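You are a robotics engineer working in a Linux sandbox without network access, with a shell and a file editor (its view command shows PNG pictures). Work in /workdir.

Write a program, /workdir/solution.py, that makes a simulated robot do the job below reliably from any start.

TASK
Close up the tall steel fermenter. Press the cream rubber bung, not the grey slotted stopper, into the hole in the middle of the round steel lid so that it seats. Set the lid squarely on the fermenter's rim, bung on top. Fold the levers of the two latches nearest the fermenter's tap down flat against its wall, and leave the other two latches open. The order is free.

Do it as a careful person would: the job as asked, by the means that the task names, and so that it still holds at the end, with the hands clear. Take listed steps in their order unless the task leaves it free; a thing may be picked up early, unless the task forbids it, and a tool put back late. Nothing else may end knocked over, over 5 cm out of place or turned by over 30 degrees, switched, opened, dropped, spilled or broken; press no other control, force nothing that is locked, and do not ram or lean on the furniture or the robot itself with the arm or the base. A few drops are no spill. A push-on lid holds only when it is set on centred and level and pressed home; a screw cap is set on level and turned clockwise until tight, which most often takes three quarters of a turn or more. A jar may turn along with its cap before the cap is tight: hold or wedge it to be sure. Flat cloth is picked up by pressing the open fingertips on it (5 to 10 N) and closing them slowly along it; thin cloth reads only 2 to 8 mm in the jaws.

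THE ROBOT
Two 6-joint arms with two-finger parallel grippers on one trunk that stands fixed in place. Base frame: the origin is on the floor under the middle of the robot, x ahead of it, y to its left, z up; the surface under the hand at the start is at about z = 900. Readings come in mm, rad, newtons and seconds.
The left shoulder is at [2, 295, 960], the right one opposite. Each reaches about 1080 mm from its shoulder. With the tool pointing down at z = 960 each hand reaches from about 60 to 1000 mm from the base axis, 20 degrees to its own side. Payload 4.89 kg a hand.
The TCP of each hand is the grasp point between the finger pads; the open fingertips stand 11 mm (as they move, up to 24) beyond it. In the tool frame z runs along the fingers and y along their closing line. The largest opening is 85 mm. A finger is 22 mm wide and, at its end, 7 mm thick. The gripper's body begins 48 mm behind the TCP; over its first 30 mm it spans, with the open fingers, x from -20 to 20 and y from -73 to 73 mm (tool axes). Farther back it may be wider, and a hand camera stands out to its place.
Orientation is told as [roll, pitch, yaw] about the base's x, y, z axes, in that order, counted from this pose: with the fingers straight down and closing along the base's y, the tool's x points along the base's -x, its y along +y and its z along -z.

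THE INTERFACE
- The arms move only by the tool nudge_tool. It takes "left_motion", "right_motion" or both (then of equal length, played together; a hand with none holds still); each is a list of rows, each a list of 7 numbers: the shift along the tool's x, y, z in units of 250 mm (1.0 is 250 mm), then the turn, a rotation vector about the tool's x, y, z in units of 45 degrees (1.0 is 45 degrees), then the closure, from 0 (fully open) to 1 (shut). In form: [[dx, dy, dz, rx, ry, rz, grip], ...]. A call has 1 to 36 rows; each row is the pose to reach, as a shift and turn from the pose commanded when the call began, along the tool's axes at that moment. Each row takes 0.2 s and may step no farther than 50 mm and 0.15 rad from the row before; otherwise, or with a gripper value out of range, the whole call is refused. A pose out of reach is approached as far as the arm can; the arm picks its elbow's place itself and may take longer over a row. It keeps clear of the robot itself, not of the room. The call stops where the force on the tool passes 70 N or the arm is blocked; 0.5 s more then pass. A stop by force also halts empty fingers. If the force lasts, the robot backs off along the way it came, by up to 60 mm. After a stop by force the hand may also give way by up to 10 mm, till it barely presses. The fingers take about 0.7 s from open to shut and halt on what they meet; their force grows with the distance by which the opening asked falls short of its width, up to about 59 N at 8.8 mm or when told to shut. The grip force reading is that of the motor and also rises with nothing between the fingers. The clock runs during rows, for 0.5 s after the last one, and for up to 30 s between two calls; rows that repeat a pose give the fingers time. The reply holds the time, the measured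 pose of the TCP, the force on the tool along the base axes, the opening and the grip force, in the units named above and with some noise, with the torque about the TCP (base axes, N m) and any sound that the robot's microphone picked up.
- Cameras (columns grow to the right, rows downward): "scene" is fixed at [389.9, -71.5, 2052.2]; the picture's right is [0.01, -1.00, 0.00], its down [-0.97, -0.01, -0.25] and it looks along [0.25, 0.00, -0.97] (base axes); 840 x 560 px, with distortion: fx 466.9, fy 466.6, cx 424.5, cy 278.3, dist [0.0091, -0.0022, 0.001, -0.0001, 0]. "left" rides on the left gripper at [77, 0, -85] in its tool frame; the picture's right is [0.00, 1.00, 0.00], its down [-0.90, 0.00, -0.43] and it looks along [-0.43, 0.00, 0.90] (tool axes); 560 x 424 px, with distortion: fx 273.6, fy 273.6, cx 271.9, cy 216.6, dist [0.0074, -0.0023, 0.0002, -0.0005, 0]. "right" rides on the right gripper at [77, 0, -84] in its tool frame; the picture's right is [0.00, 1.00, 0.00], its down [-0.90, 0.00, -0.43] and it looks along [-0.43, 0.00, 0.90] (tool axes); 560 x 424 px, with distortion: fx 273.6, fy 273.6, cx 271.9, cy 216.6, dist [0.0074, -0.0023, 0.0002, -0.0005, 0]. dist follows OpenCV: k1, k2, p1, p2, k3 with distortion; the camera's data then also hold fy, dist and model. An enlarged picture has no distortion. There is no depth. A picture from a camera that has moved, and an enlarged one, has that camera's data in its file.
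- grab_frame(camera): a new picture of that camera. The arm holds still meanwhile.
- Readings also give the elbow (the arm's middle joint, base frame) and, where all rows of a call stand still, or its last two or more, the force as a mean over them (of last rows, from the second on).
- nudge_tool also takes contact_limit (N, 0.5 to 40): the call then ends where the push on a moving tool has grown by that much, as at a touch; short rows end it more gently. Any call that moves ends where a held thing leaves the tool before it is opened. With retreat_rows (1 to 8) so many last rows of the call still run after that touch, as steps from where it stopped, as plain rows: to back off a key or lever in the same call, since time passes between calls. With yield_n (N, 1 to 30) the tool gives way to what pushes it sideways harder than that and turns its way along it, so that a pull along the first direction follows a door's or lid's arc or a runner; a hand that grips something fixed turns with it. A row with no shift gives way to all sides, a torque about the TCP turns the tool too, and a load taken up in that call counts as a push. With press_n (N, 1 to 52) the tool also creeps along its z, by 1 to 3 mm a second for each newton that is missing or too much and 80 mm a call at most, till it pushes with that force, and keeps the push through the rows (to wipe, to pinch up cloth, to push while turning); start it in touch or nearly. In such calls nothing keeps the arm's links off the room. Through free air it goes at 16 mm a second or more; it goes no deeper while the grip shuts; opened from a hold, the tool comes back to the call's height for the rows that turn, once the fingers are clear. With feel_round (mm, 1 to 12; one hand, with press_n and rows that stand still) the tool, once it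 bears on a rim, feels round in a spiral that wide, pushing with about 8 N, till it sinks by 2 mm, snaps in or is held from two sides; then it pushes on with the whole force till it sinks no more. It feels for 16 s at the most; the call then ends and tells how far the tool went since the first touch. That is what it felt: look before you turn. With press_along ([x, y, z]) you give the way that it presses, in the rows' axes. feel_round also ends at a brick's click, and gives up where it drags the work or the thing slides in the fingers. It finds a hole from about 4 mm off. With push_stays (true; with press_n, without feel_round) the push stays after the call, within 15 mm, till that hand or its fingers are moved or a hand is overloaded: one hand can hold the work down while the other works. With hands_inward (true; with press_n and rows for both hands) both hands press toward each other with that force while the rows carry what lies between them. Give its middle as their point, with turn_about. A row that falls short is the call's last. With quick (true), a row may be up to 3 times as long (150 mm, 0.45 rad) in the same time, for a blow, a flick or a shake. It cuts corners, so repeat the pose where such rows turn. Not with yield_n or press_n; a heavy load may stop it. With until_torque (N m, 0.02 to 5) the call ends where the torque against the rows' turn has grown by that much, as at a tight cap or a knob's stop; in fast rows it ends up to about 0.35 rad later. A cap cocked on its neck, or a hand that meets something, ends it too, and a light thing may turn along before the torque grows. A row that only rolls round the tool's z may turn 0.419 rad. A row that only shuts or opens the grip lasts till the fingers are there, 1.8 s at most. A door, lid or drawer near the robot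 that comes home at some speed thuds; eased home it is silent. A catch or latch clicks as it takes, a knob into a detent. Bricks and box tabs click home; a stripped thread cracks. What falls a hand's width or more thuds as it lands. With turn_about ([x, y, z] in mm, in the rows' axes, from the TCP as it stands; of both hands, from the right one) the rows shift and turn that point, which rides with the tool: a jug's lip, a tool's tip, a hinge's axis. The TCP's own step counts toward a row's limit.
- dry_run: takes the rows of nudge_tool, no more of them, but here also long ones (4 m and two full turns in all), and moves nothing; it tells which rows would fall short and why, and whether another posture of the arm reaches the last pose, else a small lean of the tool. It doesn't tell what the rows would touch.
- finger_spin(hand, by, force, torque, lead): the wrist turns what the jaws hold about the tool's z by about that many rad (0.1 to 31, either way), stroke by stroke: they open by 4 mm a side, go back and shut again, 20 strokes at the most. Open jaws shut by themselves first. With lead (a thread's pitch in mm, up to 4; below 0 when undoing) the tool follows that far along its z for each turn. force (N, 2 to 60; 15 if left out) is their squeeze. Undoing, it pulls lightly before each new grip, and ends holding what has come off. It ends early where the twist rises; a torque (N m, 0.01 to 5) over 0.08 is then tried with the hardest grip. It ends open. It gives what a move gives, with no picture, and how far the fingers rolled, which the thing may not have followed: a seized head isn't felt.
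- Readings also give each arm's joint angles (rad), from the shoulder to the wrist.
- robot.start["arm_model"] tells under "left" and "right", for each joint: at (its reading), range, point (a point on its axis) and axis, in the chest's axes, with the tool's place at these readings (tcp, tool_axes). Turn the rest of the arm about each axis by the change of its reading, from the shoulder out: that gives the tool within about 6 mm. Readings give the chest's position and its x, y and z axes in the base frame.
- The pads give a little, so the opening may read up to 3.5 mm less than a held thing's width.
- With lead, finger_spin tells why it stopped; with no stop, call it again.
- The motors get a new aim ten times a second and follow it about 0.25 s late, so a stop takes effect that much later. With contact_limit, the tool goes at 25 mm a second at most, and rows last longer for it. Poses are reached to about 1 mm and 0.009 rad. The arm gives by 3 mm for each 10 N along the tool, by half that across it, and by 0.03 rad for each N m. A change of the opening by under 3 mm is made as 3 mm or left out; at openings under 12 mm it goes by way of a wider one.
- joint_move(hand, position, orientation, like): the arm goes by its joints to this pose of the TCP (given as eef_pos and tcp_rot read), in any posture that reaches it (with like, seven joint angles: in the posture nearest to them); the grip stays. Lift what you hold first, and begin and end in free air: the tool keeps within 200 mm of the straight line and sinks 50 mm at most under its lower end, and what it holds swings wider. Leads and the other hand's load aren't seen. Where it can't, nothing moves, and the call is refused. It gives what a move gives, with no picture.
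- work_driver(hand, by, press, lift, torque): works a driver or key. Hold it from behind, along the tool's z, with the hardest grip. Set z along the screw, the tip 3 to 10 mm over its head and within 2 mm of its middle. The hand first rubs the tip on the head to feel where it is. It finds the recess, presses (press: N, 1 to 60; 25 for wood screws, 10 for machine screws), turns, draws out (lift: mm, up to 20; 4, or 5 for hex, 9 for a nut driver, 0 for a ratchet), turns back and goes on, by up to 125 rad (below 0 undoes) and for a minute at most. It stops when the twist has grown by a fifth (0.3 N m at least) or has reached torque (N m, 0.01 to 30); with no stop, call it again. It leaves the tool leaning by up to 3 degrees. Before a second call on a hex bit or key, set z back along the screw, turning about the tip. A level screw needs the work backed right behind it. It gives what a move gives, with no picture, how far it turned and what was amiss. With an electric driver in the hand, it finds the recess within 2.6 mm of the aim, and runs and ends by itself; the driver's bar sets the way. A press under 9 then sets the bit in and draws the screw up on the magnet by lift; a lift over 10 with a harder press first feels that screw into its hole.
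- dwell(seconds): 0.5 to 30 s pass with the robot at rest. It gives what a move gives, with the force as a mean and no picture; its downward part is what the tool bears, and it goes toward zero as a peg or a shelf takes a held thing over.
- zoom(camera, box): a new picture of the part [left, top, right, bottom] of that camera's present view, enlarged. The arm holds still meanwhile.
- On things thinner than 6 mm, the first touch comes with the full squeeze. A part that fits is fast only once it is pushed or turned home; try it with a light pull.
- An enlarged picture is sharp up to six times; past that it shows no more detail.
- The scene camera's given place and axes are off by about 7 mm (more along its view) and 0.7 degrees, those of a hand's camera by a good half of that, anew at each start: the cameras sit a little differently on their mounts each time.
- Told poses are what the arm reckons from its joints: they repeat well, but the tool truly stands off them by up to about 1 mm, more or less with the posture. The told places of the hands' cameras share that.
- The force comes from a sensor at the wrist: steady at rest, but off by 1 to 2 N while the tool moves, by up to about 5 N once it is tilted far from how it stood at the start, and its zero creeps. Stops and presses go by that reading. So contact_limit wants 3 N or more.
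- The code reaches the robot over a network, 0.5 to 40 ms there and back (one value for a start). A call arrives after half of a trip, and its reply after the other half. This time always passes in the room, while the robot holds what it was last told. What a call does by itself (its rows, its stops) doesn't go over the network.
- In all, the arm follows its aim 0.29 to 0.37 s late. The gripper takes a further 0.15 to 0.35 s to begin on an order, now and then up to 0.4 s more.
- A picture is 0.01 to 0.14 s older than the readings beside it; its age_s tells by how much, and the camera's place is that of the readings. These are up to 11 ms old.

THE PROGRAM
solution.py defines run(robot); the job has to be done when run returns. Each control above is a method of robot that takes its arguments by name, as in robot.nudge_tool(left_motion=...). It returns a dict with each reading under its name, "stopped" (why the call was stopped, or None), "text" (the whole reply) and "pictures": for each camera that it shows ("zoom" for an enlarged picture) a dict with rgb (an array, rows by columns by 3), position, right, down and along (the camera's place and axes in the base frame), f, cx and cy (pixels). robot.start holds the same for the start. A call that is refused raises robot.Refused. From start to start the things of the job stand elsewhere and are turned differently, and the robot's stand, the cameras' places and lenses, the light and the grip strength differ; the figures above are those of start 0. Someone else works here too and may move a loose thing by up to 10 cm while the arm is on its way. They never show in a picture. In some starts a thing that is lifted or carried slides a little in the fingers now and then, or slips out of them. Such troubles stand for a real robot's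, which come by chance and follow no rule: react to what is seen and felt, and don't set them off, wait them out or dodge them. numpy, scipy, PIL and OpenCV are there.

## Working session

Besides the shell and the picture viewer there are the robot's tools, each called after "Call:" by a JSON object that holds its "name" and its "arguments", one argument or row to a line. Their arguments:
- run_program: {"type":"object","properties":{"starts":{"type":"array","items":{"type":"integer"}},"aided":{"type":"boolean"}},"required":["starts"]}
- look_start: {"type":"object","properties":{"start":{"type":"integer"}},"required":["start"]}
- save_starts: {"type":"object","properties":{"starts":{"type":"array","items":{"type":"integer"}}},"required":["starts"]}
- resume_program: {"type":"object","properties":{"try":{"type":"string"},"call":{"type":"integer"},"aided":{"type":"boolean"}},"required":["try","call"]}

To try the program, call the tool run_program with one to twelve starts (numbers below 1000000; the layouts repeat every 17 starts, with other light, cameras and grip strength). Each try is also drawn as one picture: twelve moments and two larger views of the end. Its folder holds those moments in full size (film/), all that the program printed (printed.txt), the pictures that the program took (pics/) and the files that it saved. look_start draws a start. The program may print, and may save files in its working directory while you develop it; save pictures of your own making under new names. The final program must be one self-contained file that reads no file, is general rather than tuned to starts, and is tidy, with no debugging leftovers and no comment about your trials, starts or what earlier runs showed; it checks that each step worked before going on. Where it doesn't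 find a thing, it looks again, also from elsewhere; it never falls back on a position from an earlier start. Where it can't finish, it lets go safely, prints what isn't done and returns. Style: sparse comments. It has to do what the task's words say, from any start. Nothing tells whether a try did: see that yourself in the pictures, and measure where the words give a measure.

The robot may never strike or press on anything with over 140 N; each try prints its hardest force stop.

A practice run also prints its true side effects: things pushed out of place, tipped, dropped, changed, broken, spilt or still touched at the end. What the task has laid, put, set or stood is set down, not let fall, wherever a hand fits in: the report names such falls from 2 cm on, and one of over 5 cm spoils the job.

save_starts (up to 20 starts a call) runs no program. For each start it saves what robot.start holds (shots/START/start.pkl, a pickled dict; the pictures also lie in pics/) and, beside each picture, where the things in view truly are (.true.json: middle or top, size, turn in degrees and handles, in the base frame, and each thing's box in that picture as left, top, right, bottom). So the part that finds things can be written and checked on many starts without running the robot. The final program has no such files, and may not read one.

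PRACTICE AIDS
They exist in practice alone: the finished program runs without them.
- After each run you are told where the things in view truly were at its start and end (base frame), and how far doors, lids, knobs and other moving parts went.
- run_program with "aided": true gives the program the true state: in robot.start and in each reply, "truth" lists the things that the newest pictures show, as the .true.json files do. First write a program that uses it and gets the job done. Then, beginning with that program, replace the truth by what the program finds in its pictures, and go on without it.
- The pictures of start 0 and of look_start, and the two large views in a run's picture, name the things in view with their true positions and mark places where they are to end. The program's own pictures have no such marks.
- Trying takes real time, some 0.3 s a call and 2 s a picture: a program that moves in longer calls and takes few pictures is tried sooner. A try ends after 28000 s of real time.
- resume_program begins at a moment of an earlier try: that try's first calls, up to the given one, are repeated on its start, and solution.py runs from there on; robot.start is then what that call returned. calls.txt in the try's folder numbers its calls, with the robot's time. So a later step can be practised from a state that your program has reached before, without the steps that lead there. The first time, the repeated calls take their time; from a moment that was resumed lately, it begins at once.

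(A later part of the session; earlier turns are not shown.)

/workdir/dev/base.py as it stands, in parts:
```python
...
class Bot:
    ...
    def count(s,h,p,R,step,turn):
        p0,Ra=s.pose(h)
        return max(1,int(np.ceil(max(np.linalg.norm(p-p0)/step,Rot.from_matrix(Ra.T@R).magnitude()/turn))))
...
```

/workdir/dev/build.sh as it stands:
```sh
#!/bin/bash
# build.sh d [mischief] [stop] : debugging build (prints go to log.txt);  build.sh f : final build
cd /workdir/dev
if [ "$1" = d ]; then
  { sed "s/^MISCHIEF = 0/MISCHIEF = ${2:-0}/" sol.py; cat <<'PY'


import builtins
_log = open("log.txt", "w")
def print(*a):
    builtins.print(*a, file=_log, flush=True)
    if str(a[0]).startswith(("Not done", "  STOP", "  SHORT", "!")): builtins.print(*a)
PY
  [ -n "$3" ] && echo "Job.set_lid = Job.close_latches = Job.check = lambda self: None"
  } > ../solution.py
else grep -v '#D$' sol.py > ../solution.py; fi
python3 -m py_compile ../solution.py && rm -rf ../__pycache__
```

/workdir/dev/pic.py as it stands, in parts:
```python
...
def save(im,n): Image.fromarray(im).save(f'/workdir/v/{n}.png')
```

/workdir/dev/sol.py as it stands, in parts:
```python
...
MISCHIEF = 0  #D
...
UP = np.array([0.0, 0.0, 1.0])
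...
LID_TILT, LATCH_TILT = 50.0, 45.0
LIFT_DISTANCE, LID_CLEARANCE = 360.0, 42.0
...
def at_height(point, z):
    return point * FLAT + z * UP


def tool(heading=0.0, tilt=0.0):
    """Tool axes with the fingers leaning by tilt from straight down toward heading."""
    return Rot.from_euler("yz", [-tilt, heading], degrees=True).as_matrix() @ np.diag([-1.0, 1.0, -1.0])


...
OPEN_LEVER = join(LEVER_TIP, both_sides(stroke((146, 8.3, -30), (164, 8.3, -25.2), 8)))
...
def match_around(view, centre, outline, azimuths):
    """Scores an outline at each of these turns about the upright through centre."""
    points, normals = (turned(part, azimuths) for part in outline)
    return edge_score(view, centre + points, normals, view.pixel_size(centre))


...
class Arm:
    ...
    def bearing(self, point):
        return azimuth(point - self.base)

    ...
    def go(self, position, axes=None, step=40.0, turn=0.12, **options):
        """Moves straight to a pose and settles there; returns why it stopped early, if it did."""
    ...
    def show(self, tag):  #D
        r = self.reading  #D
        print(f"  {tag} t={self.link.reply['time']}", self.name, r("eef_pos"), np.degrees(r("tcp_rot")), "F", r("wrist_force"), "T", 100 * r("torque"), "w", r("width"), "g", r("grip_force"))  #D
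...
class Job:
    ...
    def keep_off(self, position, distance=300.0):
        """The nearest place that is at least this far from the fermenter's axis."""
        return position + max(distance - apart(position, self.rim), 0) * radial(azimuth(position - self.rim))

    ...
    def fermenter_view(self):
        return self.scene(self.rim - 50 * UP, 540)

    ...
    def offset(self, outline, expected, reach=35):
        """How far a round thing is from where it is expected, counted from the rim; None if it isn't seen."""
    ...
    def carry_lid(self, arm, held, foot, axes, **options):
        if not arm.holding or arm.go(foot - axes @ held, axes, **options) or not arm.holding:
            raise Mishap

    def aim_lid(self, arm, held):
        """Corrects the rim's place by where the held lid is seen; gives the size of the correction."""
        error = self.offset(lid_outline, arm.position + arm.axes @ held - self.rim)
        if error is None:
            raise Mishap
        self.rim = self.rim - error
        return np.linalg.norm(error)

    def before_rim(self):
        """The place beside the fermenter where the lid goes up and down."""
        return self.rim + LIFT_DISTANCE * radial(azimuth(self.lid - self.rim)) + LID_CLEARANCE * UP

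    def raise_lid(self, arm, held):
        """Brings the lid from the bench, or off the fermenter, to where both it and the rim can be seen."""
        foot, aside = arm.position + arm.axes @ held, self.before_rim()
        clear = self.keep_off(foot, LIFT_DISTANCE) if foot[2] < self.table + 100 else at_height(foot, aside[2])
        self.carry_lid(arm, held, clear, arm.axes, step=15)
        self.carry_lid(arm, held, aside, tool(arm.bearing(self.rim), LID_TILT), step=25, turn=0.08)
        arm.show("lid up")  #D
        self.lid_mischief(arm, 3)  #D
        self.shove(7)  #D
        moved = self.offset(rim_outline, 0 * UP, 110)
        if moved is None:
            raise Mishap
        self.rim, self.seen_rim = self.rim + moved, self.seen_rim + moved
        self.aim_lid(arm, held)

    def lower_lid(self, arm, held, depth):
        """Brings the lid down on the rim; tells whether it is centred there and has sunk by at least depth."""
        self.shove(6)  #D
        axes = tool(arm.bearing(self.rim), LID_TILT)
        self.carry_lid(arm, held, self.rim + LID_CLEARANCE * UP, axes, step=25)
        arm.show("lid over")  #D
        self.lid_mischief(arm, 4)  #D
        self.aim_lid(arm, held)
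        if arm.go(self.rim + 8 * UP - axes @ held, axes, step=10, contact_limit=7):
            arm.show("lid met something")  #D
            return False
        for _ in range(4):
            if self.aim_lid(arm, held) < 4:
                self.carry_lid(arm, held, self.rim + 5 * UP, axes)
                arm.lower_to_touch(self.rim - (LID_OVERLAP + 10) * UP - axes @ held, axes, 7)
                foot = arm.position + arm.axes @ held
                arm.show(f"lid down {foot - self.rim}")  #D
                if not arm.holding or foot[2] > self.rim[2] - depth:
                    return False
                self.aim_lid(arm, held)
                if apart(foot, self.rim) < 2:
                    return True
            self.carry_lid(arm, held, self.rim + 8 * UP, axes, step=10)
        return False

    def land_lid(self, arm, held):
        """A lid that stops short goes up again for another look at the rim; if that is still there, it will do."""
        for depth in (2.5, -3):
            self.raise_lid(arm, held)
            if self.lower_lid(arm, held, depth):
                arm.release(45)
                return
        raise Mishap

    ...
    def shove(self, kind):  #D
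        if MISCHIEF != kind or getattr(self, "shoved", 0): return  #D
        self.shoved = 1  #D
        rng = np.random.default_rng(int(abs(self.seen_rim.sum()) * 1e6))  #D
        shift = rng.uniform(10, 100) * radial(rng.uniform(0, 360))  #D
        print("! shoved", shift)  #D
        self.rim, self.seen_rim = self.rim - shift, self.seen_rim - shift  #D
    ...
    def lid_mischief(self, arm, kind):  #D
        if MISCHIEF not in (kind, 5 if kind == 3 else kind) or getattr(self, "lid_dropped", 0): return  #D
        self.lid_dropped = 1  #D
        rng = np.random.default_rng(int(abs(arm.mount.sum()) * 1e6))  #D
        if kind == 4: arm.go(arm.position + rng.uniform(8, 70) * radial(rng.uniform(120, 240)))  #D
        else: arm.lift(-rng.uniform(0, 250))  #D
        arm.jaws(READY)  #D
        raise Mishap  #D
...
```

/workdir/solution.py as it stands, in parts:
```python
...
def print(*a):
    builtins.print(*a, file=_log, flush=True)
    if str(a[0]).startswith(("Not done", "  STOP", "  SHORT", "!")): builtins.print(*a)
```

View /workdir/v/over.png

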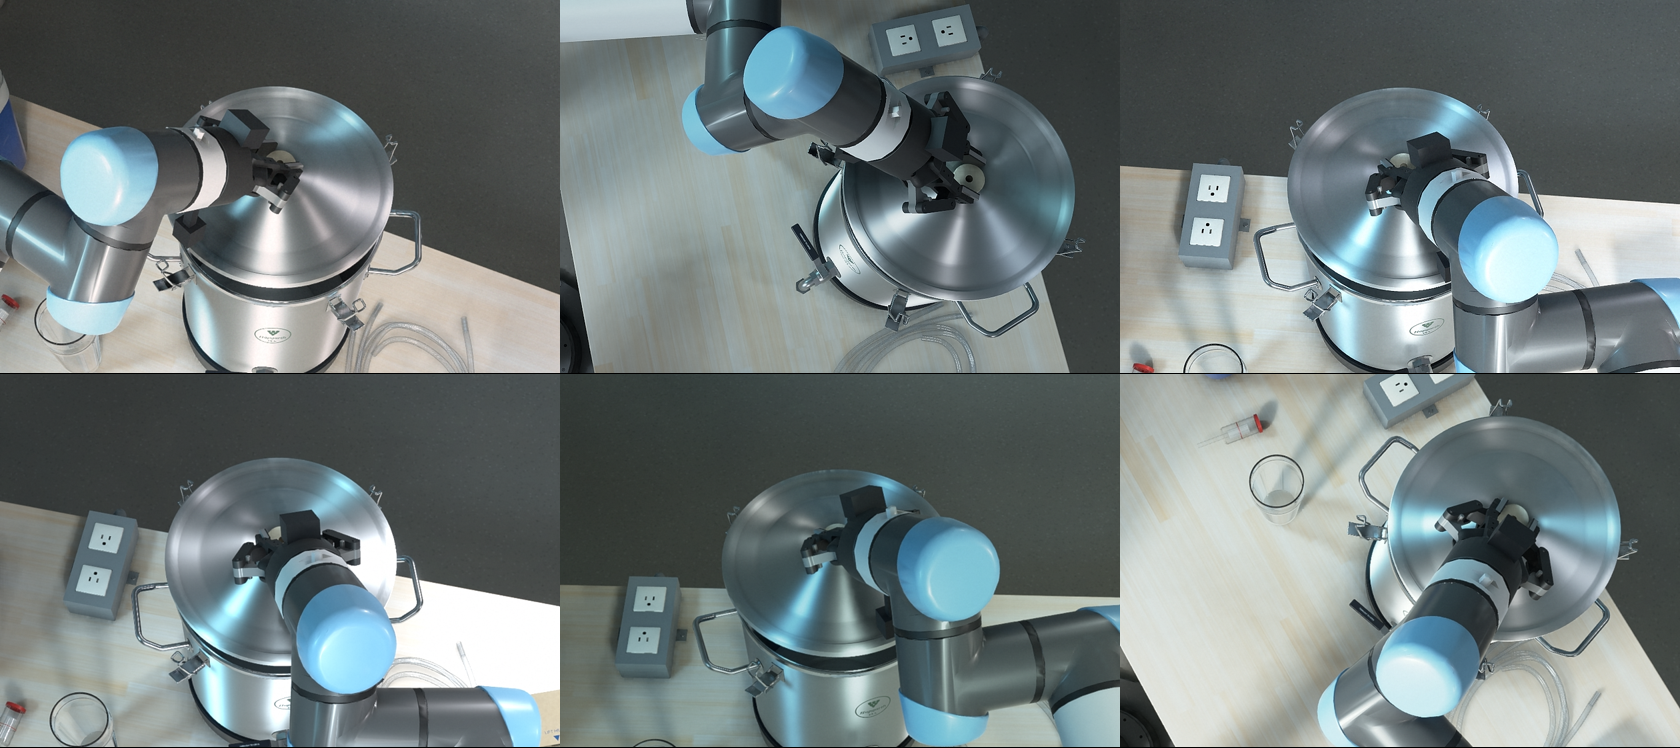

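```bash
cd /workdir/runs; for s in 101 116; do echo == $s; grep -v -E '^     (hole|cream|rim|bung) |drilled bung' 038_start$s/log.txt | sed -n '/lid up/,/ALOFT (/p' | cut -c1-150; done; cd ../dev; python3 - <<'E'
from PIL import Image
im=Image.new('RGB',(1680,374))
for i,p in enumerate(['038_start101/pics/119','038_start116/pics/139','038_start116/pics/184']): im.paste(Image.open('../runs/'+p+'_zoom.png').resize((560,373)),(i%3*560,0))
im.save('/workdir/v/over2.png')
E
```

```text
== 101
  lid up t=100.9 left [ 498.5   32.9 1315.1] [  0.4 -50.  -26. ] F [ 0.4 -0.3 -3.5] T [ 1. 15.  5.] w 35.5 g 52.6
      TRUE 100.9 fermenter lid [508.0, 29.0, 1275.0] 0 [1259.0, 1291.0]
  OFFSET rim_outline [0. 0. 0.] [ 0.  -0.3  0. ] 0.88 2
  OFFSET lid_outline [-360.1   -2.3   42.6] [-1.3 -6.9  0. ] 0.71 1
! shoved [70.3 25.8  0. ]
  lid over t=105.4 left [ 790.1   17.2 1314.2] [ -0.1 -50.2 -28.8] F [-0.1 -0.4 -3.4] T [ 3. 14.  9.] w 35.5 g 53.0
      TRUE 105.4 fermenter lid [799.0, 13.0, 1274.0] 0 [1259.0, 1290.0]
      TRUE 105.4 fermenter lid [799.0, 12.0, 1274.0] 0 [1259.0, 1290.0]
  OFFSET lid_outline [ 0.3  0.  41.7] [1.1 1.2 0. ] 0.65 1
      TRUE 108.2 fermenter lid [797.0, 12.0, 1242.0] 1 [1225.0, 1259.0]
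  OFFSET lid_outline [-0.5  0.6 10.1] [-0.4  0.4  0. ] 0.64 1
  lid down [-0.1 -0.8  5.9] t=111.1 left [ 789.2   15.3 1278.3] [ -0.9 -50.3 -28.2] F [0.4 0.  0.3] T [ 3. 25.  9.] w 35.5 g 52.8
  lid up t=116.8 left [ 429.9   33.2 1314. ] [ -0.2 -50.  -28.7] F [ 0.6 -0.2 -3.2] T [ 5. 19.  4.] w 35.5 g 52.8
      TRUE 116.8 fermenter lid [438.0, 28.0, 1274.0] 2 [1253.0, 1294.0]
  OFFSET rim_outline [0. 0. 0.] [70.5 26.3  0. ] 0.87 2
  OFFSET lid_outline [-429.9   -8.6   41.5] [-2.5 -1.6  0. ] 0.77 1
  lid over t=122.5 left [ 861.5   42.6 1315. ] [  0.1 -50.2 -25.4] F [ 0.  -0.3 -3.1] T [ 4. 16.  7.] w 35.5 g 52.9
      TRUE 122.5 fermenter lid [870.0, 39.0, 1275.0] 1 [1256.0, 1294.0]
  OFFSET lid_outline [-0.3 -0.3 42.5] [1.8 1.1 0. ] 0.75 0
      TRUE 125.3 fermenter lid [868.0, 37.0, 1241.0] 2 [1219.0, 1263.0]
  OFFSET lid_outline [-0.2 -0.6  8.9] [-1.2  0.2  0. ] 0.7 0
  lid down [ 1.1  0.5 -5.1] t=129.1 left [ 861.9   41.8 1267.3] [  0.9 -50.4 -25.7] F [ 0.2  0.  -1. ] T [5. 2. 5.] w 35.5 g 53.1
      TRUE 129.1 fermenter lid [871.0, 38.0, 1227.0] 0 [1211.0, 1243.0]
  OFFSET lid_outline [ 1.1  0.5 -5.1] [1.9 0.2 0. ] 0.66 2
      TRUE 130.9 fermenter lid [868.0, 37.0, 1240.0] 1 [1220.0, 1260.0]
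  OFFSET lid_outline [-0.8 -0.1  7.4] [-0.5 -0.3  0. ] 0.67 1
  lid down [ 0.2  0.5 -5.2] t=134.7 left [ 859.5   42.  1267.2] [  0.9 -50.5 -25.8] F [ 0.2 -0.5 -1.3] T [11. 20.  7.] w 35.5 g 52.5
      TRUE 134.7 fermenter lid [869.0, 38.0, 1227.0] 0 [1211.0, 1242.0]
  OFFSET lid_outline [ 0.2  0.5 -5.2] [0.7 0.4 0. ] 0.65 2
  ALOFT (array([1.1, 0.9, 0. ]), array([-0.7, -0. ,  1. ]))
== 116
  lid up t=119.0 right [ 481.3  -35.5 1315.7] [  0.5 -50.5  27.5] F [-0.5  0.6 -5. ] T [-10.  -4.  -4.] w 35.6 g 48.8
      TRUE 119.0 fermenter lid [491.0, -30.0, 1275.0] 1 [1257.0, 1293.0]
  OFFSET rim_outline [0. 0. 0.] [0.2 0.1 0. ] 0.84 2
  OFFSET lid_outline [-359.9  -22.5   42.6] [-17.3   4.4   0. ] 0.71 2
! shoved [55.5 -7.9  0. ]
  lid over t=123.6 right [ 803.5  -10.1 1313.3] [  0.  -49.6  28.7] F [-0.4  0.7 -4.4] T [-16.  -1.  -3.] w 35.6 g 48.7
      TRUE 123.6 fermenter lid [813.0, -5.0, 1272.0] 1 [1256.0, 1289.0]
  OFFSET lid_outline [-0.3 -1.3 40. ] [0.9 1.3 0. ] 0.62 1
      TRUE 126.3 fermenter lid [812.0, -5.0, 1241.0] 1 [1223.0, 1259.0]
  OFFSET lid_outline [0.1 0.2 8.6] [-0.5  0.   0. ] 0.7 1
  lid down [ 0.6 -0.2  2.8] t=129.5 right [ 803.5  -11.1 1275.9] [  0.7 -50.3  28.1] F [ 0.2  0.4 -1.6] T [12. 10. -4.] w 35.6 g 48.9
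  lid up t=135.3 right [ 444.2  -34.7 1315.5] [  0.4 -49.9  28.2] F [-0.1  0.2 -4.5] T [-7.  1.  4.] w 35.6 g 48.7
      TRUE 135.3 fermenter lid [452.0, -29.0, 1274.0] 3 [1248.0, 1301.0]
  OFFSET rim_outline [0. 0. 0.] [55.5 -7.8  0. ] 0.84 1
      TRUE 135.3 fermenter lid [452.0, -29.0, 1275.0] 3 [1249.0, 1301.0]
  OFFSET lid_outline [-414.4  -16.3   42.3] [-3.1 -0.5  0. ] 0.59 0
  lid over t=140.6 right [ 860.8  -15.9 1315.9] [  0.1 -50.1  27.1] F [-0.6  0.2 -4.7] T [-9. -3.  0.] w 35.6 g 48.7
      TRUE 140.6 fermenter lid [869.0, -11.0, 1276.0] 3 [1251.0, 1301.0]
  OFFSET lid_outline [-0.5  1.7 42.7] [-3.5  2.6  0. ] 0.44 0
  OFFSET lid_outline [-0.5  1.7 42.7] [-3.8  2.3  0. ] 0.46 1
! mishap 140.6 True
      TRUE 163.0 fermenter lid [510.0, -27.0, 915.0] 0 [900.0, 931.0]
  ALOFT None
  FITTINGS levers 0.43 54.75 tap 199.25 0.33 0.09
  RIM [ 850.6   -7.5 1217.7] 0.83 0.975 [ 866.5   -7.7 1197.1] [234.8 144.8 324.8  54.8]
  lid touch [505.  -35.5 951.8] t=180.1 right [505.4 -35.3 951.6] [  0.  -49.9  61.2] F [-0.3  1.1  1.9] T [-27.   2.  -2.] w 60.8 g 0.3
  lid gripped t=184.3 right [504.2 -35.6 956.2] [ -0.3 -50.3  61.3] F [-0.6  0.6  0.6] T [-21.   4.  -3.] w 35.6 g 48.0
  lid lifted 3.9 t=187.2 right [504.7 -35.  970.1] [ -0.4 -50.3  61.4] F [-0.8  0.7 -3.7] T [-29.   5.  -5.] w 35.6 g 47.5
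  lid up t=192.6 right [ 482.8  -33.1 1315.4] [  0.  -50.2  27.8] F [-0.1  1.1 -4.7] T [-15.  -2.  -7.] w 35.6 g 47.7
      TRUE 192.6 fermenter lid [492.0, -28.0, 1274.0] 0 [1257.0, 1291.0]
  OFFSET rim_outline [0. 0. 0.] [0.1 0.  0. ] 0.84 2
  OFFSET lid_outline [-358.7  -21.3   41.9] [-17.7   5.1   0. ] 0.69 1
  lid over t=197.8 right [ 859.   -17.1 1313. ] [  0.3 -49.9  26.5] F [-0.6  0.3 -4.5] T [-10.  -2.   0.] w 35.6 g 47.5
      TRUE 197.8 fermenter lid [868.0, -13.0, 1272.0] 1 [1254.0, 1290.0]
  OFFSET lid_outline [-0.4 -0.3 39.5] [0.6 1.3 0. ] 0.68 0
      TRUE 200.6 fermenter lid [868.0, -13.0, 1242.0] 1 [1224.0, 1260.0]
  OFFSET lid_outline [0.3 0.5 9.1] [-1.6 -0.7  0. ] 0.68 1
  lid down [-0.6  0.3 -5.9] t=204.4 right [ 859.5  -16.7 1267.6] [ -0.4 -50.1  27.1] F [-0.8  0.8 -2.2] T [-16.   2.  -5.] w 35.6 g 48.1
      TRUE 204.4 fermenter lid [869.0, -13.0, 1227.0] 0 [1211.0, 1242.0]
  OFFSET lid_outline [-0.6  0.3 -5.9] [2.2 0.  0. ] 0.65 1
  ALOFT (array([2. , 0.2, 0. ]), array([-0.8,  0. ,  1. ]))
```

View /workdir/v/over2.png

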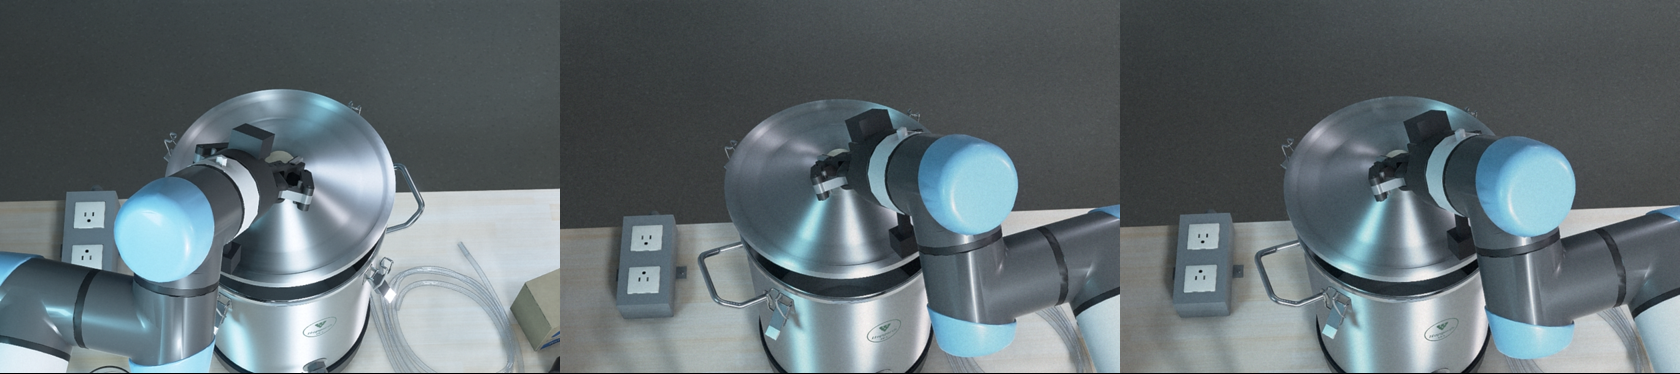

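```bash
cd /workdir/dev; python3 - <<'E'
s=open('sol.py').read()
def rep(a,b):
    global s
    assert s.count(a)==1,(s.count(a),a)
    s=s.replace(a,b)
rep('''    def lower_lid(self, arm, held, depth):
        """Brings the lid down on the rim; tells whether it is centred there and has sunk by at least depth."""
''','''    def lower_lid(self, arm, held, wary):
        """Brings the lid down on the rim; tells whether it sits there. If wary, a lever must be seen in its place
        first, and the lid must be felt to sink over the rim."""
''')
rep('''        self.aim_lid(arm, held)
        if arm.go(self.rim + 8 * UP - axes @ held, axes, step=10, contact_limit=7):
''','''        print("  levers under lid", 100 * match_around(self.fermenter_view(), self.seen_rim, OPEN_LEVER, self.latches))  #D
        if wary and match_around(self.fermenter_view(), self.seen_rim, OPEN_LEVER, self.latches).max() < 0.4:
            return False
        self.aim_lid(arm, held)
        if arm.go(self.rim + 8 * UP - axes @ held, axes, step=10, contact_limit=7):
''')
rep("foot[2] > self.rim[2] - depth:","foot[2] - self.rim[2] > (-2.5 if wary else 3):")
rep('''        """A lid that stops short goes up again for another look at the rim; if that is still there, it will do."""
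        for depth in (2.5, -3):
            self.raise_lid(arm, held)
            if self.lower_lid(arm, held, depth):
''','''        for wary in (True, False):
            self.raise_lid(arm, held)
            if self.lower_lid(arm, held, wary):
''')
open('sol.py','w').write(s)
E
./build.sh d 6
```

```text
(no output)
```

Call:
{"name": "run_program", "arguments": {
  "starts": [113,116,102,105],
  "aided": true
}}

```text
start 113: the program ran to its end; ended at 216 s after 186 calls; force stops 0; side effects: none; picture: runs/039_start113/film.png
truly, at the start (base frame, mm): fermenter lid middle [459.0, -104.0, 915.0], turned -6.0 degrees; fermenter rim top [867.0, -63.0, 1217.0], turned -90.0 degrees; front right lid latch middle [779.0, -191.0, 1188.0], turned to 100.0 degrees (shut 0.0, open 100.0); front left lid latch middle [739.0, 25.0, 1188.0], turned to 100.0 degrees (shut 0.0, open 100.0); front left latch bail middle [731.0, 31.0, 1227.0], turned to -118.0 degrees (shut 0.0, open -118.0); front right latch bail middle [773.0, -199.0, 1227.0], turned to -118.0 degrees (shut 0.0, open -118.0); drilled bung middle [500.0, 130.0, 912.0], turned -90.0 degrees
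truly, at the end (base frame, mm): fermenter lid middle [867.0, -63.0, 1227.0], turned -41.0 degrees; fermenter rim top [867.0, -63.0, 1217.0], turned -90.0 degrees; front right lid latch middle [788.0, -177.0, 1164.0], turned to 0.0 degrees (shut 0.0, open 100.0); front left lid latch middle [753.0, 15.0, 1164.0], turned to 0.1 degrees (shut 0.0, open 100.0)
truly, parts that move: front right lid latch turns from 0 (shut) to 100 (open) degrees: 100 at the start, 0 to 100 on the way, 0 at the end; front left lid latch turns from 0 (shut) to 100 (open) degrees: 100 at the start, 0.1 to 100 on the way, 0.1 at the end; front left latch bail turns from 0 (shut) to -118 (open) degrees: -118 at the start, -118 to -0.1 on the way, -0.1 at the end; front right latch bail turns from 0 (shut) to -118 (open) degrees: -118 at the start, -118 to -0 on the way, -0 at the end; fermenter valve lever turns from 0 (shut) to 90 (open) degrees: 0 at the start, 0 to 0 on the way, 0 at the end; back left lid latch turns from 0 (shut) to 100 (open) degrees: 100 at the start, 99.7 to 100 on the way, 99.7 at the end; back left latch bail turns from 0 (shut) to -118 (open) degrees: -118 at the start, -118 to -117.6 on the way, -117.6 at the end; back right latch bail turns from 0 (shut) to -118 (open) degrees: -118 at the start, -118 to -117.6 on the way, -117.6 at the end
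! shoved [ -7.2 -24.6   0. ]

start 116: the program ran to its end; ended at 212 s after 186 calls; force stops 0; side effects: none; picture: runs/039_start116/film.png
truly, at the start (base frame, mm): fermenter lid middle [455.0, -31.0, 915.0], turned -3.0 degrees; fermenter rim top [867.0, -13.0, 1217.0], turned -90.0 degrees; front right lid latch middle [779.0, -141.0, 1188.0], turned to 100.0 degrees (shut 0.0, open 100.0); front left lid latch middle [739.0, 75.0, 1188.0], turned to 100.0 degrees (shut 0.0, open 100.0); front left latch bail middle [731.0, 81.0, 1227.0], turned to -118.0 degrees (shut 0.0, open -118.0); front right latch bail middle [773.0, -149.0, 1227.0], turned to -118.0 degrees (shut 0.0, open -118.0)
truly, at the end (base frame, mm): fermenter lid middle [869.0, -11.0, 1227.0], turned -41.0 degrees; fermenter rim top [867.0, -13.0, 1217.0], turned -90.0 degrees; front right lid latch middle [788.0, -127.0, 1164.0], turned to 0.0 degrees (shut 0.0, open 100.0); front left lid latch middle [753.0, 65.0, 1164.0], turned to 0.1 degrees (shut 0.0, open 100.0)
truly, parts that move: front right lid latch turns from 0 (shut) to 100 (open) degrees: 100 at the start, 0 to 100 on the way, 0 at the end; front left lid latch turns from 0 (shut) to 100 (open) degrees: 100 at the start, 0.1 to 100 on the way, 0.1 at the end; front left latch bail turns from 0 (shut) to -118 (open) degrees: -118 at the start, -118 to -0.1 on the way, -0.1 at the end; front right latch bail turns from 0 (shut) to -118 (open) degrees: -118 at the start, -118 to -0 on the way, -0 at the end; fermenter valve lever turns from 0 (shut) to 90 (open) degrees: 0 at the start, 0 to 0 on the way, 0 at the end; back left lid latch turns from 0 (shut) to 100 (open) degrees: 100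 at the start, 99.7 to 100 on the way, 99.7 at the end; back left latch bail turns from 0 (shut) to -118 (open) degrees: -118 at the start, -118 to -117.6 on the way, -117.6 at the end; back right latch bail turns from 0 (shut) to -118 (open) degrees: -118 at the start, -118 to -117.6 on the way, -117.6 at the end
! shoved [ 39.5 -67.8   0. ]

start 102: the program ran to its end; ended at 207 s after 186 calls; force stops 0; side effects: none; picture: runs/039_start102/film.png
truly, at the start (base frame, mm): fermenter lid middle [474.0, -51.0, 915.0], turned -90.0 degrees; fermenter rim top [867.0, -63.0, 1217.0], turned -90.0 degrees; front right lid latch middle [779.0, -191.0, 1188.0], turned to 100.0 degrees (shut 0.0, open 100.0); front left lid latch middle [739.0, 25.0, 1188.0], turned to 100.0 degrees (shut 0.0, open 100.0); front left latch bail middle [731.0, 31.0, 1227.0], turned to -118.0 degrees (shut 0.0, open -118.0); drilled bung middle [500.0, 130.0, 912.0], turned -90.0 degrees
truly, at the end (base frame, mm): fermenter lid middle [868.0, -63.0, 1227.0], turned -128.0 degrees; fermenter rim top [867.0, -63.0, 1217.0], turned -90.0 degrees; front right lid latch middle [788.0, -177.0, 1164.0], turned to 0.0 degrees (shut 0.0, open 100.0); front left lid latch middle [753.0, 16.0, 1164.0], turned to 0.1 degrees (shut 0.0, open 100.0)
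truly, parts that move: front right lid latch turns from 0 (shut) to 100 (open) degrees: 100 at the start, 0 to 100 on the way, 0 at the end; front left lid latch turns from 0 (shut) to 100 (open) degrees: 100 at the start, 0.1 to 100 on the way, 0.1 at the end; front left latch bail turns from 0 (shut) to -118 (open) degrees: -118 at the start, -118 to -0.1 on the way, -0.1 at the end; fermenter valve lever turns from 0 (shut) to 90 (open) degrees: 0 at the start, 0 to 0 on the way, -0 at the end; front right latch bail turns from 0 (shut) to -118 (open) degrees: -118 at the start, -118 to -0 on the way, -0 at the end; back left lid latch turns from 0 (shut) to 100 (open) degrees: 100 at the start, 99.7 to 100 on the way, 99.7 at the end; back left latch bail turns from 0 (shut) to -118 (open) degrees: -118 at the start, -118 to -117.7 on the way, -117.7 at the end; back right latch bail turns from 0 (shut) to -118 (open) degrees: -118 at the start, -118 to -117.7 on the way, -117.7 at the end
! shoved [25.3 22.7  0. ]

start 105: the program ran to its end; ended at 213 s after 186 calls; force stops 0; side effects: none; picture: runs/039_start105/film.png
truly, at the start (base frame, mm): fermenter lid middle [465.0, -148.0, 915.0], turned 87.0 degrees; fermenter rim top [867.0, -13.0, 1217.0], turned -90.0 degrees; front right lid latch middle [779.0, -141.0, 1188.0], turned to 100.0 degrees (shut 0.0, open 100.0); front left lid latch middle [739.0, 75.0, 1188.0], turned to 100.0 degrees (shut 0.0, open 100.0); front left latch bail middle [731.0, 81.0, 1227.0], turned to -118.0 degrees (shut 0.0, open -118.0); front right latch bail middle [773.0, -149.0, 1227.0], turned to -118.0 degrees (shut 0.0, open -118.0)
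truly, at the end (base frame, mm): fermenter lid middle [869.0, -12.0, 1227.0], turned 59.0 degrees; fermenter rim top [867.0, -13.0, 1217.0], turned -90.0 degrees; front right lid latch middle [789.0, -127.0, 1164.0], turned to 0.0 degrees (shut 0.0, open 100.0); front left lid latch middle [754.0, 65.0, 1164.0], turned to 0.1 degrees (shut 0.0, open 100.0)
truly, parts that move: front right lid latch turns from 0 (shut) to 100 (open) degrees: 100 at the start, 0 to 100 on the way, 0 at the end; front left lid latch turns from 0 (shut) to 100 (open) degrees: 100 at the start, 0.1 to 100 on the way, 0.1 at the end; front left latch bail turns from 0 (shut) to -118 (open) degrees: -118 at the start, -118 to -0.1 on the way, -0.1 at the end; front right latch bail turns from 0 (shut) to -118 (open) degrees: -118 at the start, -118 to -0 on the way, -0 at the end; fermenter valve lever turns from 0 (shut) to 90 (open) degrees: 0 at the start, 0 to 0 on the way, -0 at the end; controller down key slides from 0 (shut) to 1 (open) mm: -0 at the start, -0 to -0 on the way, -0 at the end; controller set key slides from 0 (shut) to 1 (open) mm: -0 at the start, -0 to -0 on the way, -0 at the end; controller up key slides from 0 (shut) to 1 (open) mm: -0 at the start, -0 to -0 on the way, -0 at the end
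! shoved [ 57.7 -61.6   0. ]
```

```bash
cd /workdir/runs; for d in 039_start*; do echo == $d; grep -E 'shoved|levers|lid down|ALOFT|ASIDE|MOVED|LEVER|OFFSET rim|mishap' $d/log.txt | cut -c1-110; done
```

```text
== 039_start102
  FITTINGS levers 0.61 55.5 tap 199.5 0.39 0.17
  OFFSET rim_outline [0. 0. 0.] [0.4 0.3 0. ] 0.88 3
! shoved [25.3 22.7  0. ]
  levers under lid [24.8 19.7 21.7 14.5]
  OFFSET rim_outline [0. 0. 0.] [24.8 22.7  0. ] 0.87 2
  levers under lid [24.2 78.8 21.4 23.8]
  lid down [-0.4 -0.2 -4.9] t=137.2 right [ 857.9  -67.5 1266.8] [ -0.7 -50.   25. ] F [ 0.9  1.1 -3.9] T [-7.
  ALOFT (array([ 1. , -0.4,  0. ]), array([-0.6, -0.1,  1. ]))
  FITTINGS levers 0.56 55.5 tap 199.0 0.4 0.08
  ASIDE [ 1.  -0.4  0. ]
  MOVED? (array([ 1. , -0.4,  0. ]), array([-0.6, -0.1,  1. ]))
  LEVER 0 True 0.85 0.32
  ASIDE [ 1.  -0.4  0. ]
  MOVED? (array([ 1. , -0.4,  0. ]), array([-0.6, -0.1,  1. ]))
  LEVER 1 True 0.91 0.12
  ASIDE [ 1.  -0.4  0. ]
== 039_start105
  FITTINGS levers 0.56 55.75 tap 200.25 0.42 0.14
  OFFSET rim_outline [0. 0. 0.] [0.1 0.1 0. ] 0.9 2
! shoved [ 57.7 -61.6   0. ]
  levers under lid [22.8 19.7  9.6 22.1]
  OFFSET rim_outline [0. 0. 0.] [ 57.5 -61.5   0. ] 0.9 2
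  levers under lid [27.4 71.6 16.9 21.4]
  lid down [-0.3  0.1 -5.1] t=140.9 right [ 858.8  -16.3 1266.6] [ -0.3 -50.3  27.1] F [ 1.   0.9 -4. ] T [-4.
  ALOFT (array([1.8, 0.8, 0. ]), array([-0.6, -0.1,  1. ]))
  FITTINGS levers 0.52 56.0 tap 200.75 0.41 0.05
  ASIDE [1.8 0.9 0. ]
  MOVED? (array([1.8, 0.9, 0. ]), array([-0.6, -0.1,  1. ]))
  LEVER 0 True 0.56 0.36
  ASIDE [1.8 0.9 0. ]
  MOVED? (array([1.8, 0.9, 0. ]), array([-0.6, -0.1,  1. ]))
  LEVER 1 True 0.8 0.08
  ASIDE [1.8 0.8 0. ]
== 039_start113
  FITTINGS levers 0.59 55.25 tap 199.25 0.35 0.16
  OFFSET rim_outline [0. 0. 0.] [0.1 0.  0. ] 0.87 2
! shoved [ -7.2 -24.6   0. ]
  levers under lid [24.3 11.  21.5 13.5]
  OFFSET rim_outline [0. 0. 0.] [ -7.1 -24.5   0. ] 0.88 2
  levers under lid [ 3.5 74.3 22.7 20.6]
  lid down [-0.2  0.  -5.9] t=143.4 right [ 856.6  -67.4 1266.7] [  0.1 -50.1  23.8] F [ 3.5  1.5 -2.3] T [-15
  ALOFT (array([-0.2,  0. ,  0. ]), array([-0.6, -0.1,  1. ]))
  FITTINGS levers 0.54 55.25 tap 199.5 0.39 0.05
  ASIDE [-0.2  0.   0. ]
  MOVED? (array([-0.1, -0. ,  0. ]), array([-0.6, -0.1,  1. ]))
  LEVER 0 True 0.76 0.27
  ASIDE [-0.1 -0.   0. ]
  MOVED? (array([-0.1,  0. ,  0. ]), array([-0.6, -0.1,  1. ]))
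  LEVER 1 True 0.9 0.11
  ASIDE [-0.1  0.   0. ]
== 039_start116
  FITTINGS levers 0.5 55.5 tap 199.25 0.37 0.08
  OFFSET rim_outline [0. 0. 0.] [0.2 0.  0. ] 0.85 2
! shoved [ 39.5 -67.8   0. ]
  levers under lid [23.4  6.2 24.  15.7]
  OFFSET rim_outline [0. 0. 0.] [ 39.4 -67.6   0. ] 0.83 2
  levers under lid [22.7 60.6 25.4 16.6]
  lid down [ 0.3  0.6 -4.9] t=140.7 right [ 859.1  -15.7 1267.7] [  0.7 -50.4  26.4] F [-0.9  0.7 -2.8] T [10.
  ALOFT (array([1.2, 1.4, 0. ]), array([-0.8,  0. ,  1. ]))
  FITTINGS levers 0.45 55.0 tap 199.25 0.38 0.07
  ASIDE [1.1 1.4 0. ]
  MOVED? (array([1.1, 1.4, 0. ]), array([-0.8,  0. ,  1. ]))
  LEVER 0 True 0.84 0.14
  ASIDE [1.1 1.4 0. ]
  MOVED? (array([1.1, 1.3, 0. ]), array([-0.8,  0. ,  1. ]))
  LEVER 1 True 0.52 0.26
  ASIDE [1.1 1.4 0. ]
```

```bash
cd /workdir/dev; python3 - <<'E'
s=open('sol.py').read()
def rep(a,b):
    global s
    assert s.count(a)==1,(s.count(a),a)
    s=s.replace(a,b)
a=s.index("    def raise_lid(self"); b=s.index("    def lower_lid(self")
s=s[:a]+'''    def follow_rim(self):
        """Keeps up with the open fermenter if it has been shifted; tells whether its rim is seen."""
        moved = self.offset(rim_outline, 0 * UP, 110)
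        if moved is not None:
            self.rim, self.seen_rim = self.rim + moved, self.seen_rim + moved
        return moved is not None

    def raise_lid(self, arm, held):
        """Brings the lid from the bench, or off the fermenter, to where both it and the rim can be seen."""
        foot = arm.position + arm.axes @ held
        if foot[2] < self.table + 100:
            self.shove(7)  #D
            self.follow_rim()
            clear = self.keep_off(foot, LIFT_DISTANCE)
        else:
            clear = at_height(foot, self.rim[2] + LID_CLEARANCE)
        self.carry_lid(arm, held, clear, arm.axes, step=15)
        self.carry_lid(arm, held, self.before_rim(), tool(arm.bearing(self.rim), LID_TILT), step=25, turn=0.08)
        arm.show("lid up")  #D
        self.lid_mischief(arm, 3)  #D
        if not self.follow_rim():
            raise Mishap
        self.aim_lid(arm, held)

'''+s[b:]
rep('''        if MISCHIEF != kind or getattr(self, "shoved", 0): return  #D
        self.shoved = 1  #D
''','''        if MISCHIEF not in (kind, 15 if kind > 6 else kind) or getattr(self, "shoved", 0) == kind: return  #D
        self.shoved = kind  #D
''')
open('sol.py','w').write(s)
E
./build.sh d 15
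```

```text
(no output)
```

Call:
{"name": "run_program", "arguments": {
  "starts": [100,103,108,111],
  "aided": true
}}

```text
start 100: the program ran to its end; ended at 264 s after 219 calls; force stops 0; side effects: none; picture: runs/040_start100/film.png
truly, at the start (base frame, mm): fermenter lid middle [502.0, -80.0, 915.0], turned 82.0 degrees; fermenter rim top [917.0, 37.0, 1217.0], turned -90.0 degrees; front right lid latch middle [829.0, -91.0, 1188.0], turned to 100.0 degrees (shut 0.0, open 100.0); front left lid latch middle [789.0, 125.0, 1188.0], turned to 100.0 degrees (shut 0.0, open 100.0)
truly, at the end (base frame, mm): fermenter lid middle [918.0, 37.0, 1227.0], turned 127.0 degrees; fermenter rim top [917.0, 37.0, 1217.0], turned -90.0 degrees; front right lid latch middle [838.0, -77.0, 1164.0], turned to 0.0 degrees (shut 0.0, open 100.0); front left lid latch middle [803.0, 115.0, 1164.0], turned to 0.1 degrees (shut 0.0, open 100.0)
truly, parts that move: front right lid latch turns from 0 (shut) to 100 (open) degrees: 100 at the start, 0 to 100 on the way, 0 at the end; front left lid latch turns from 0 (shut) to 100 (open) degrees: 100 at the start, 0.1 to 100 on the way, 0.1 at the end; front right latch bail turns from 0 (shut) to -118 (open) degrees: -118 at the start, -118 to -0 on the way, -0 at the end; fermenter valve lever turns from 0 (shut) to 90 (open) degrees: 0 at the start, 0 to 0 on the way, 0 at the end; front left latch bail turns from 0 (shut) to -118 (open) degrees: -118 at the start, -118 to -0.1 on the way, -0.1 at the end; controller down key slides from 0 (shut) to 1 (open) mm: -0 at the start, -0 to -0 on the way, -0 at the end; controller set key slides from 0 (shut) to 1 (open) mm: -0 at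 the start, -0 to -0 on the way, -0 at the end; controller up key slides from 0 (shut) to 1 (open) mm: -0 at the start, -0 to -0 on the way, -0 at the end
! shoved [ 29.5 -27.9   0. ]
! shoved [89.5 22.8  0. ]

start 103: the program ran to its end; ended at 208 s after 191 calls; force stops 0; side effects: none; picture: runs/040_start103/film.png
truly, at the start (base frame, mm): fermenter lid middle [421.0, -137.0, 915.0], turned 2.0 degrees; fermenter rim top [817.0, -63.0, 1217.0], turned -90.0 degrees; front right lid latch middle [729.0, -191.0, 1188.0], turned to 100.0 degrees (shut 0.0, open 100.0); front left lid latch middle [689.0, 25.0, 1188.0], turned to 100.0 degrees (shut 0.0, open 100.0); front left latch bail middle [681.0, 31.0, 1227.0], turned to -118.0 degrees (shut 0.0, open -118.0); front right latch bail middle [723.0, -199.0, 1227.0], turned to -118.0 degrees (shut 0.0, open -118.0)
truly, at the end (base frame, mm): fermenter lid middle [818.0, -63.0, 1227.0], turned -30.0 degrees; fermenter rim top [817.0, -63.0, 1217.0], turned -90.0 degrees; front right lid latch middle [738.0, -177.0, 1164.0], turned to 0.0 degrees (shut 0.0, open 100.0); front left lid latch middle [703.0, 15.0, 1164.0], turned to 0.1 degrees (shut 0.0, open 100.0)
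truly, parts that move: front right lid latch turns from 0 (shut) to 100 (open) degrees: 100 at the start, 0 to 100 on the way, 0 at the end; front left lid latch turns from 0 (shut) to 100 (open) degrees: 100 at the start, 0.1 to 100 on the way, 0.1 at the end; front left latch bail turns from 0 (shut) to -118 (open) degrees: -118 at the start, -118 to -0.1 on the way, -0.1 at the end; front right latch bail turns from 0 (shut) to -118 (open) degrees: -118 at the start, -118 to -0 on the way, -0 at the end; fermenter valve lever turns from 0 (shut) to 90 (open) degrees: 0 at the start, 0 to 0 on the way, -0 at the end; back left lid latch turns from 0 (shut) to 100 (open) degrees: 100 at the start, 99.7 to 100 on the way, 99.7 at the end; pump carton lid turns from 0 (shut) to 160 (open) degrees: -0 at the start, -0 to -0 on the way, -0 at the end; controller down key slides from 0 (shut) to 1 (open) mm: -0 at the start, -0 to -0 on the way, -0 at the end
! shoved [-29.   -1.4   0. ]
! shoved [34.8 61.5  0. ]

start 108: the program ran to its end; ended at 214 s after 193 calls; force stops 0; side effects: none; picture: runs/040_start108/film.png
truly, at the start (base frame, mm): fermenter lid middle [419.0, -150.0, 915.0], turned -88.0 degrees; fermenter rim top [817.0, -63.0, 1217.0], turned -90.0 degrees; front right lid latch middle [729.0, -191.0, 1188.0], turned to 100.0 degrees (shut 0.0, open 100.0); front left lid latch middle [689.0, 25.0, 1188.0], turned to 100.0 degrees (shut 0.0, open 100.0); front left latch bail middle [681.0, 31.0, 1227.0], turned to -118.0 degrees (shut 0.0, open -118.0); front right latch bail middle [723.0, -199.0, 1227.0], turned to -118.0 degrees (shut 0.0, open -118.0); drilled bung middle [450.0, 130.0, 912.0], turned -90.0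 degrees
truly, at the end (base frame, mm): fermenter lid middle [816.0, -63.0, 1227.0], turned -122.0 degrees; fermenter rim top [818.0, -62.0, 1217.0], turned -90.0 degrees; front right lid latch middle [740.0, -177.0, 1164.0], turned to 0.0 degrees (shut 0.0, open 100.0); front left lid latch middle [704.0, 15.0, 1164.0], turned to 0.1 degrees (shut 0.0, open 100.0)
truly, parts that move: front right lid latch turns from 0 (shut) to 100 (open) degrees: 100 at the start, 0 to 100 on the way, 0 at the end; front left lid latch turns from 0 (shut) to 100 (open) degrees: 100 at the start, 0.1 to 100 on the way, 0.1 at the end; front left latch bail turns from 0 (shut) to -118 (open) degrees: -118 at the start, -118 to -0.1 on the way, -0.1 at the end; front right latch bail turns from 0 (shut) to -118 (open) degrees: -118 at the start, -118 to -0 on the way, -0 at the end; fermenter valve lever turns from 0 (shut) to 90 (open) degrees: 0 at the start, 0 to 0 on the way, -0 at the end; back left lid latch turns from 0 (shut) to 100 (open) degrees: 100 at the start, 99.7 to 100 on the way, 99.7 at the end; pump carton lid turns from 0 (shut) to 160 (open) degrees: -0 at the start, -0 to -0 on the way, -0 at the end; controller down key slides from 0 (shut) to 1 (open) mm: -0 at the start, -0 to -0 on the way, -0 at the end
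! shoved [-71.7 -32.1   0. ]
! shoved [46.4 -9.1  0. ]

start 111: the program ran to its end; ended at 218 s after 191 calls; force stops 0; side effects: none; picture: runs/040_start111/film.png
truly, at the start (base frame, mm): fermenter lid middle [456.0, -90.0, 915.0], turned 95.0 degrees; fermenter rim top [867.0, -13.0, 1217.0], turned -90.0 degrees; front right lid latch middle [779.0, -141.0, 1188.0], turned to 100.0 degrees (shut 0.0, open 100.0); front left lid latch middle [739.0, 75.0, 1188.0], turned to 100.0 degrees (shut 0.0, open 100.0); front left latch bail middle [731.0, 81.0, 1227.0], turned to -118.0 degrees (shut 0.0, open -118.0); front right latch bail middle [773.0, -149.0, 1227.0], turned to -118.0 degrees (shut 0.0, open -118.0)
truly, at the end (base frame, mm): fermenter lid middle [868.0, -12.0, 1227.0], turned 63.0 degrees; fermenter rim top [867.0, -13.0, 1217.0], turned -90.0 degrees; front right lid latch middle [788.0, -127.0, 1164.0], turned to 0.0 degrees (shut 0.0, open 100.0); front left lid latch middle [753.0, 65.0, 1164.0], turned to 0.1 degrees (shut 0.0, open 100.0)
truly, parts that move: front right lid latch turns from 0 (shut) to 100 (open) degrees: 100 at the start, 0 to 100 on the way, 0 at the end; front left lid latch turns from 0 (shut) to 100 (open) degrees: 100 at the start, 0.1 to 100 on the way, 0.1 at the end; front left latch bail turns from 0 (shut) to -118 (open) degrees: -118 at the start, -118 to -0.1 on the way, -0.1 at the end; front right latch bail turns from 0 (shut) to -118 (open) degrees: -118 at the start, -118 to -0 on the way, -0 at the end; fermenter valve lever turns from 0 (shut) to 90 (open) degrees: 0 at the start, 0 to 0 on the way, 0 at the end; pump carton lid turns from 0 (shut) to 160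 (open) degrees: -0 at the start, -0 to -0 on the way, -0 at the end; back right latch bail turns from 0 (shut) to -118 (open) degrees: -118 at the start, -118 to -117.7 on the way, -117.7 at the end; back left latch bail turns from 0 (shut) to -118 (open) degrees: -118 at the start, -118 to -117.7 on the way, -117.7 at the end
! shoved [ 5.  78.3  0. ]
! shoved [-20.  58.   0.]
```

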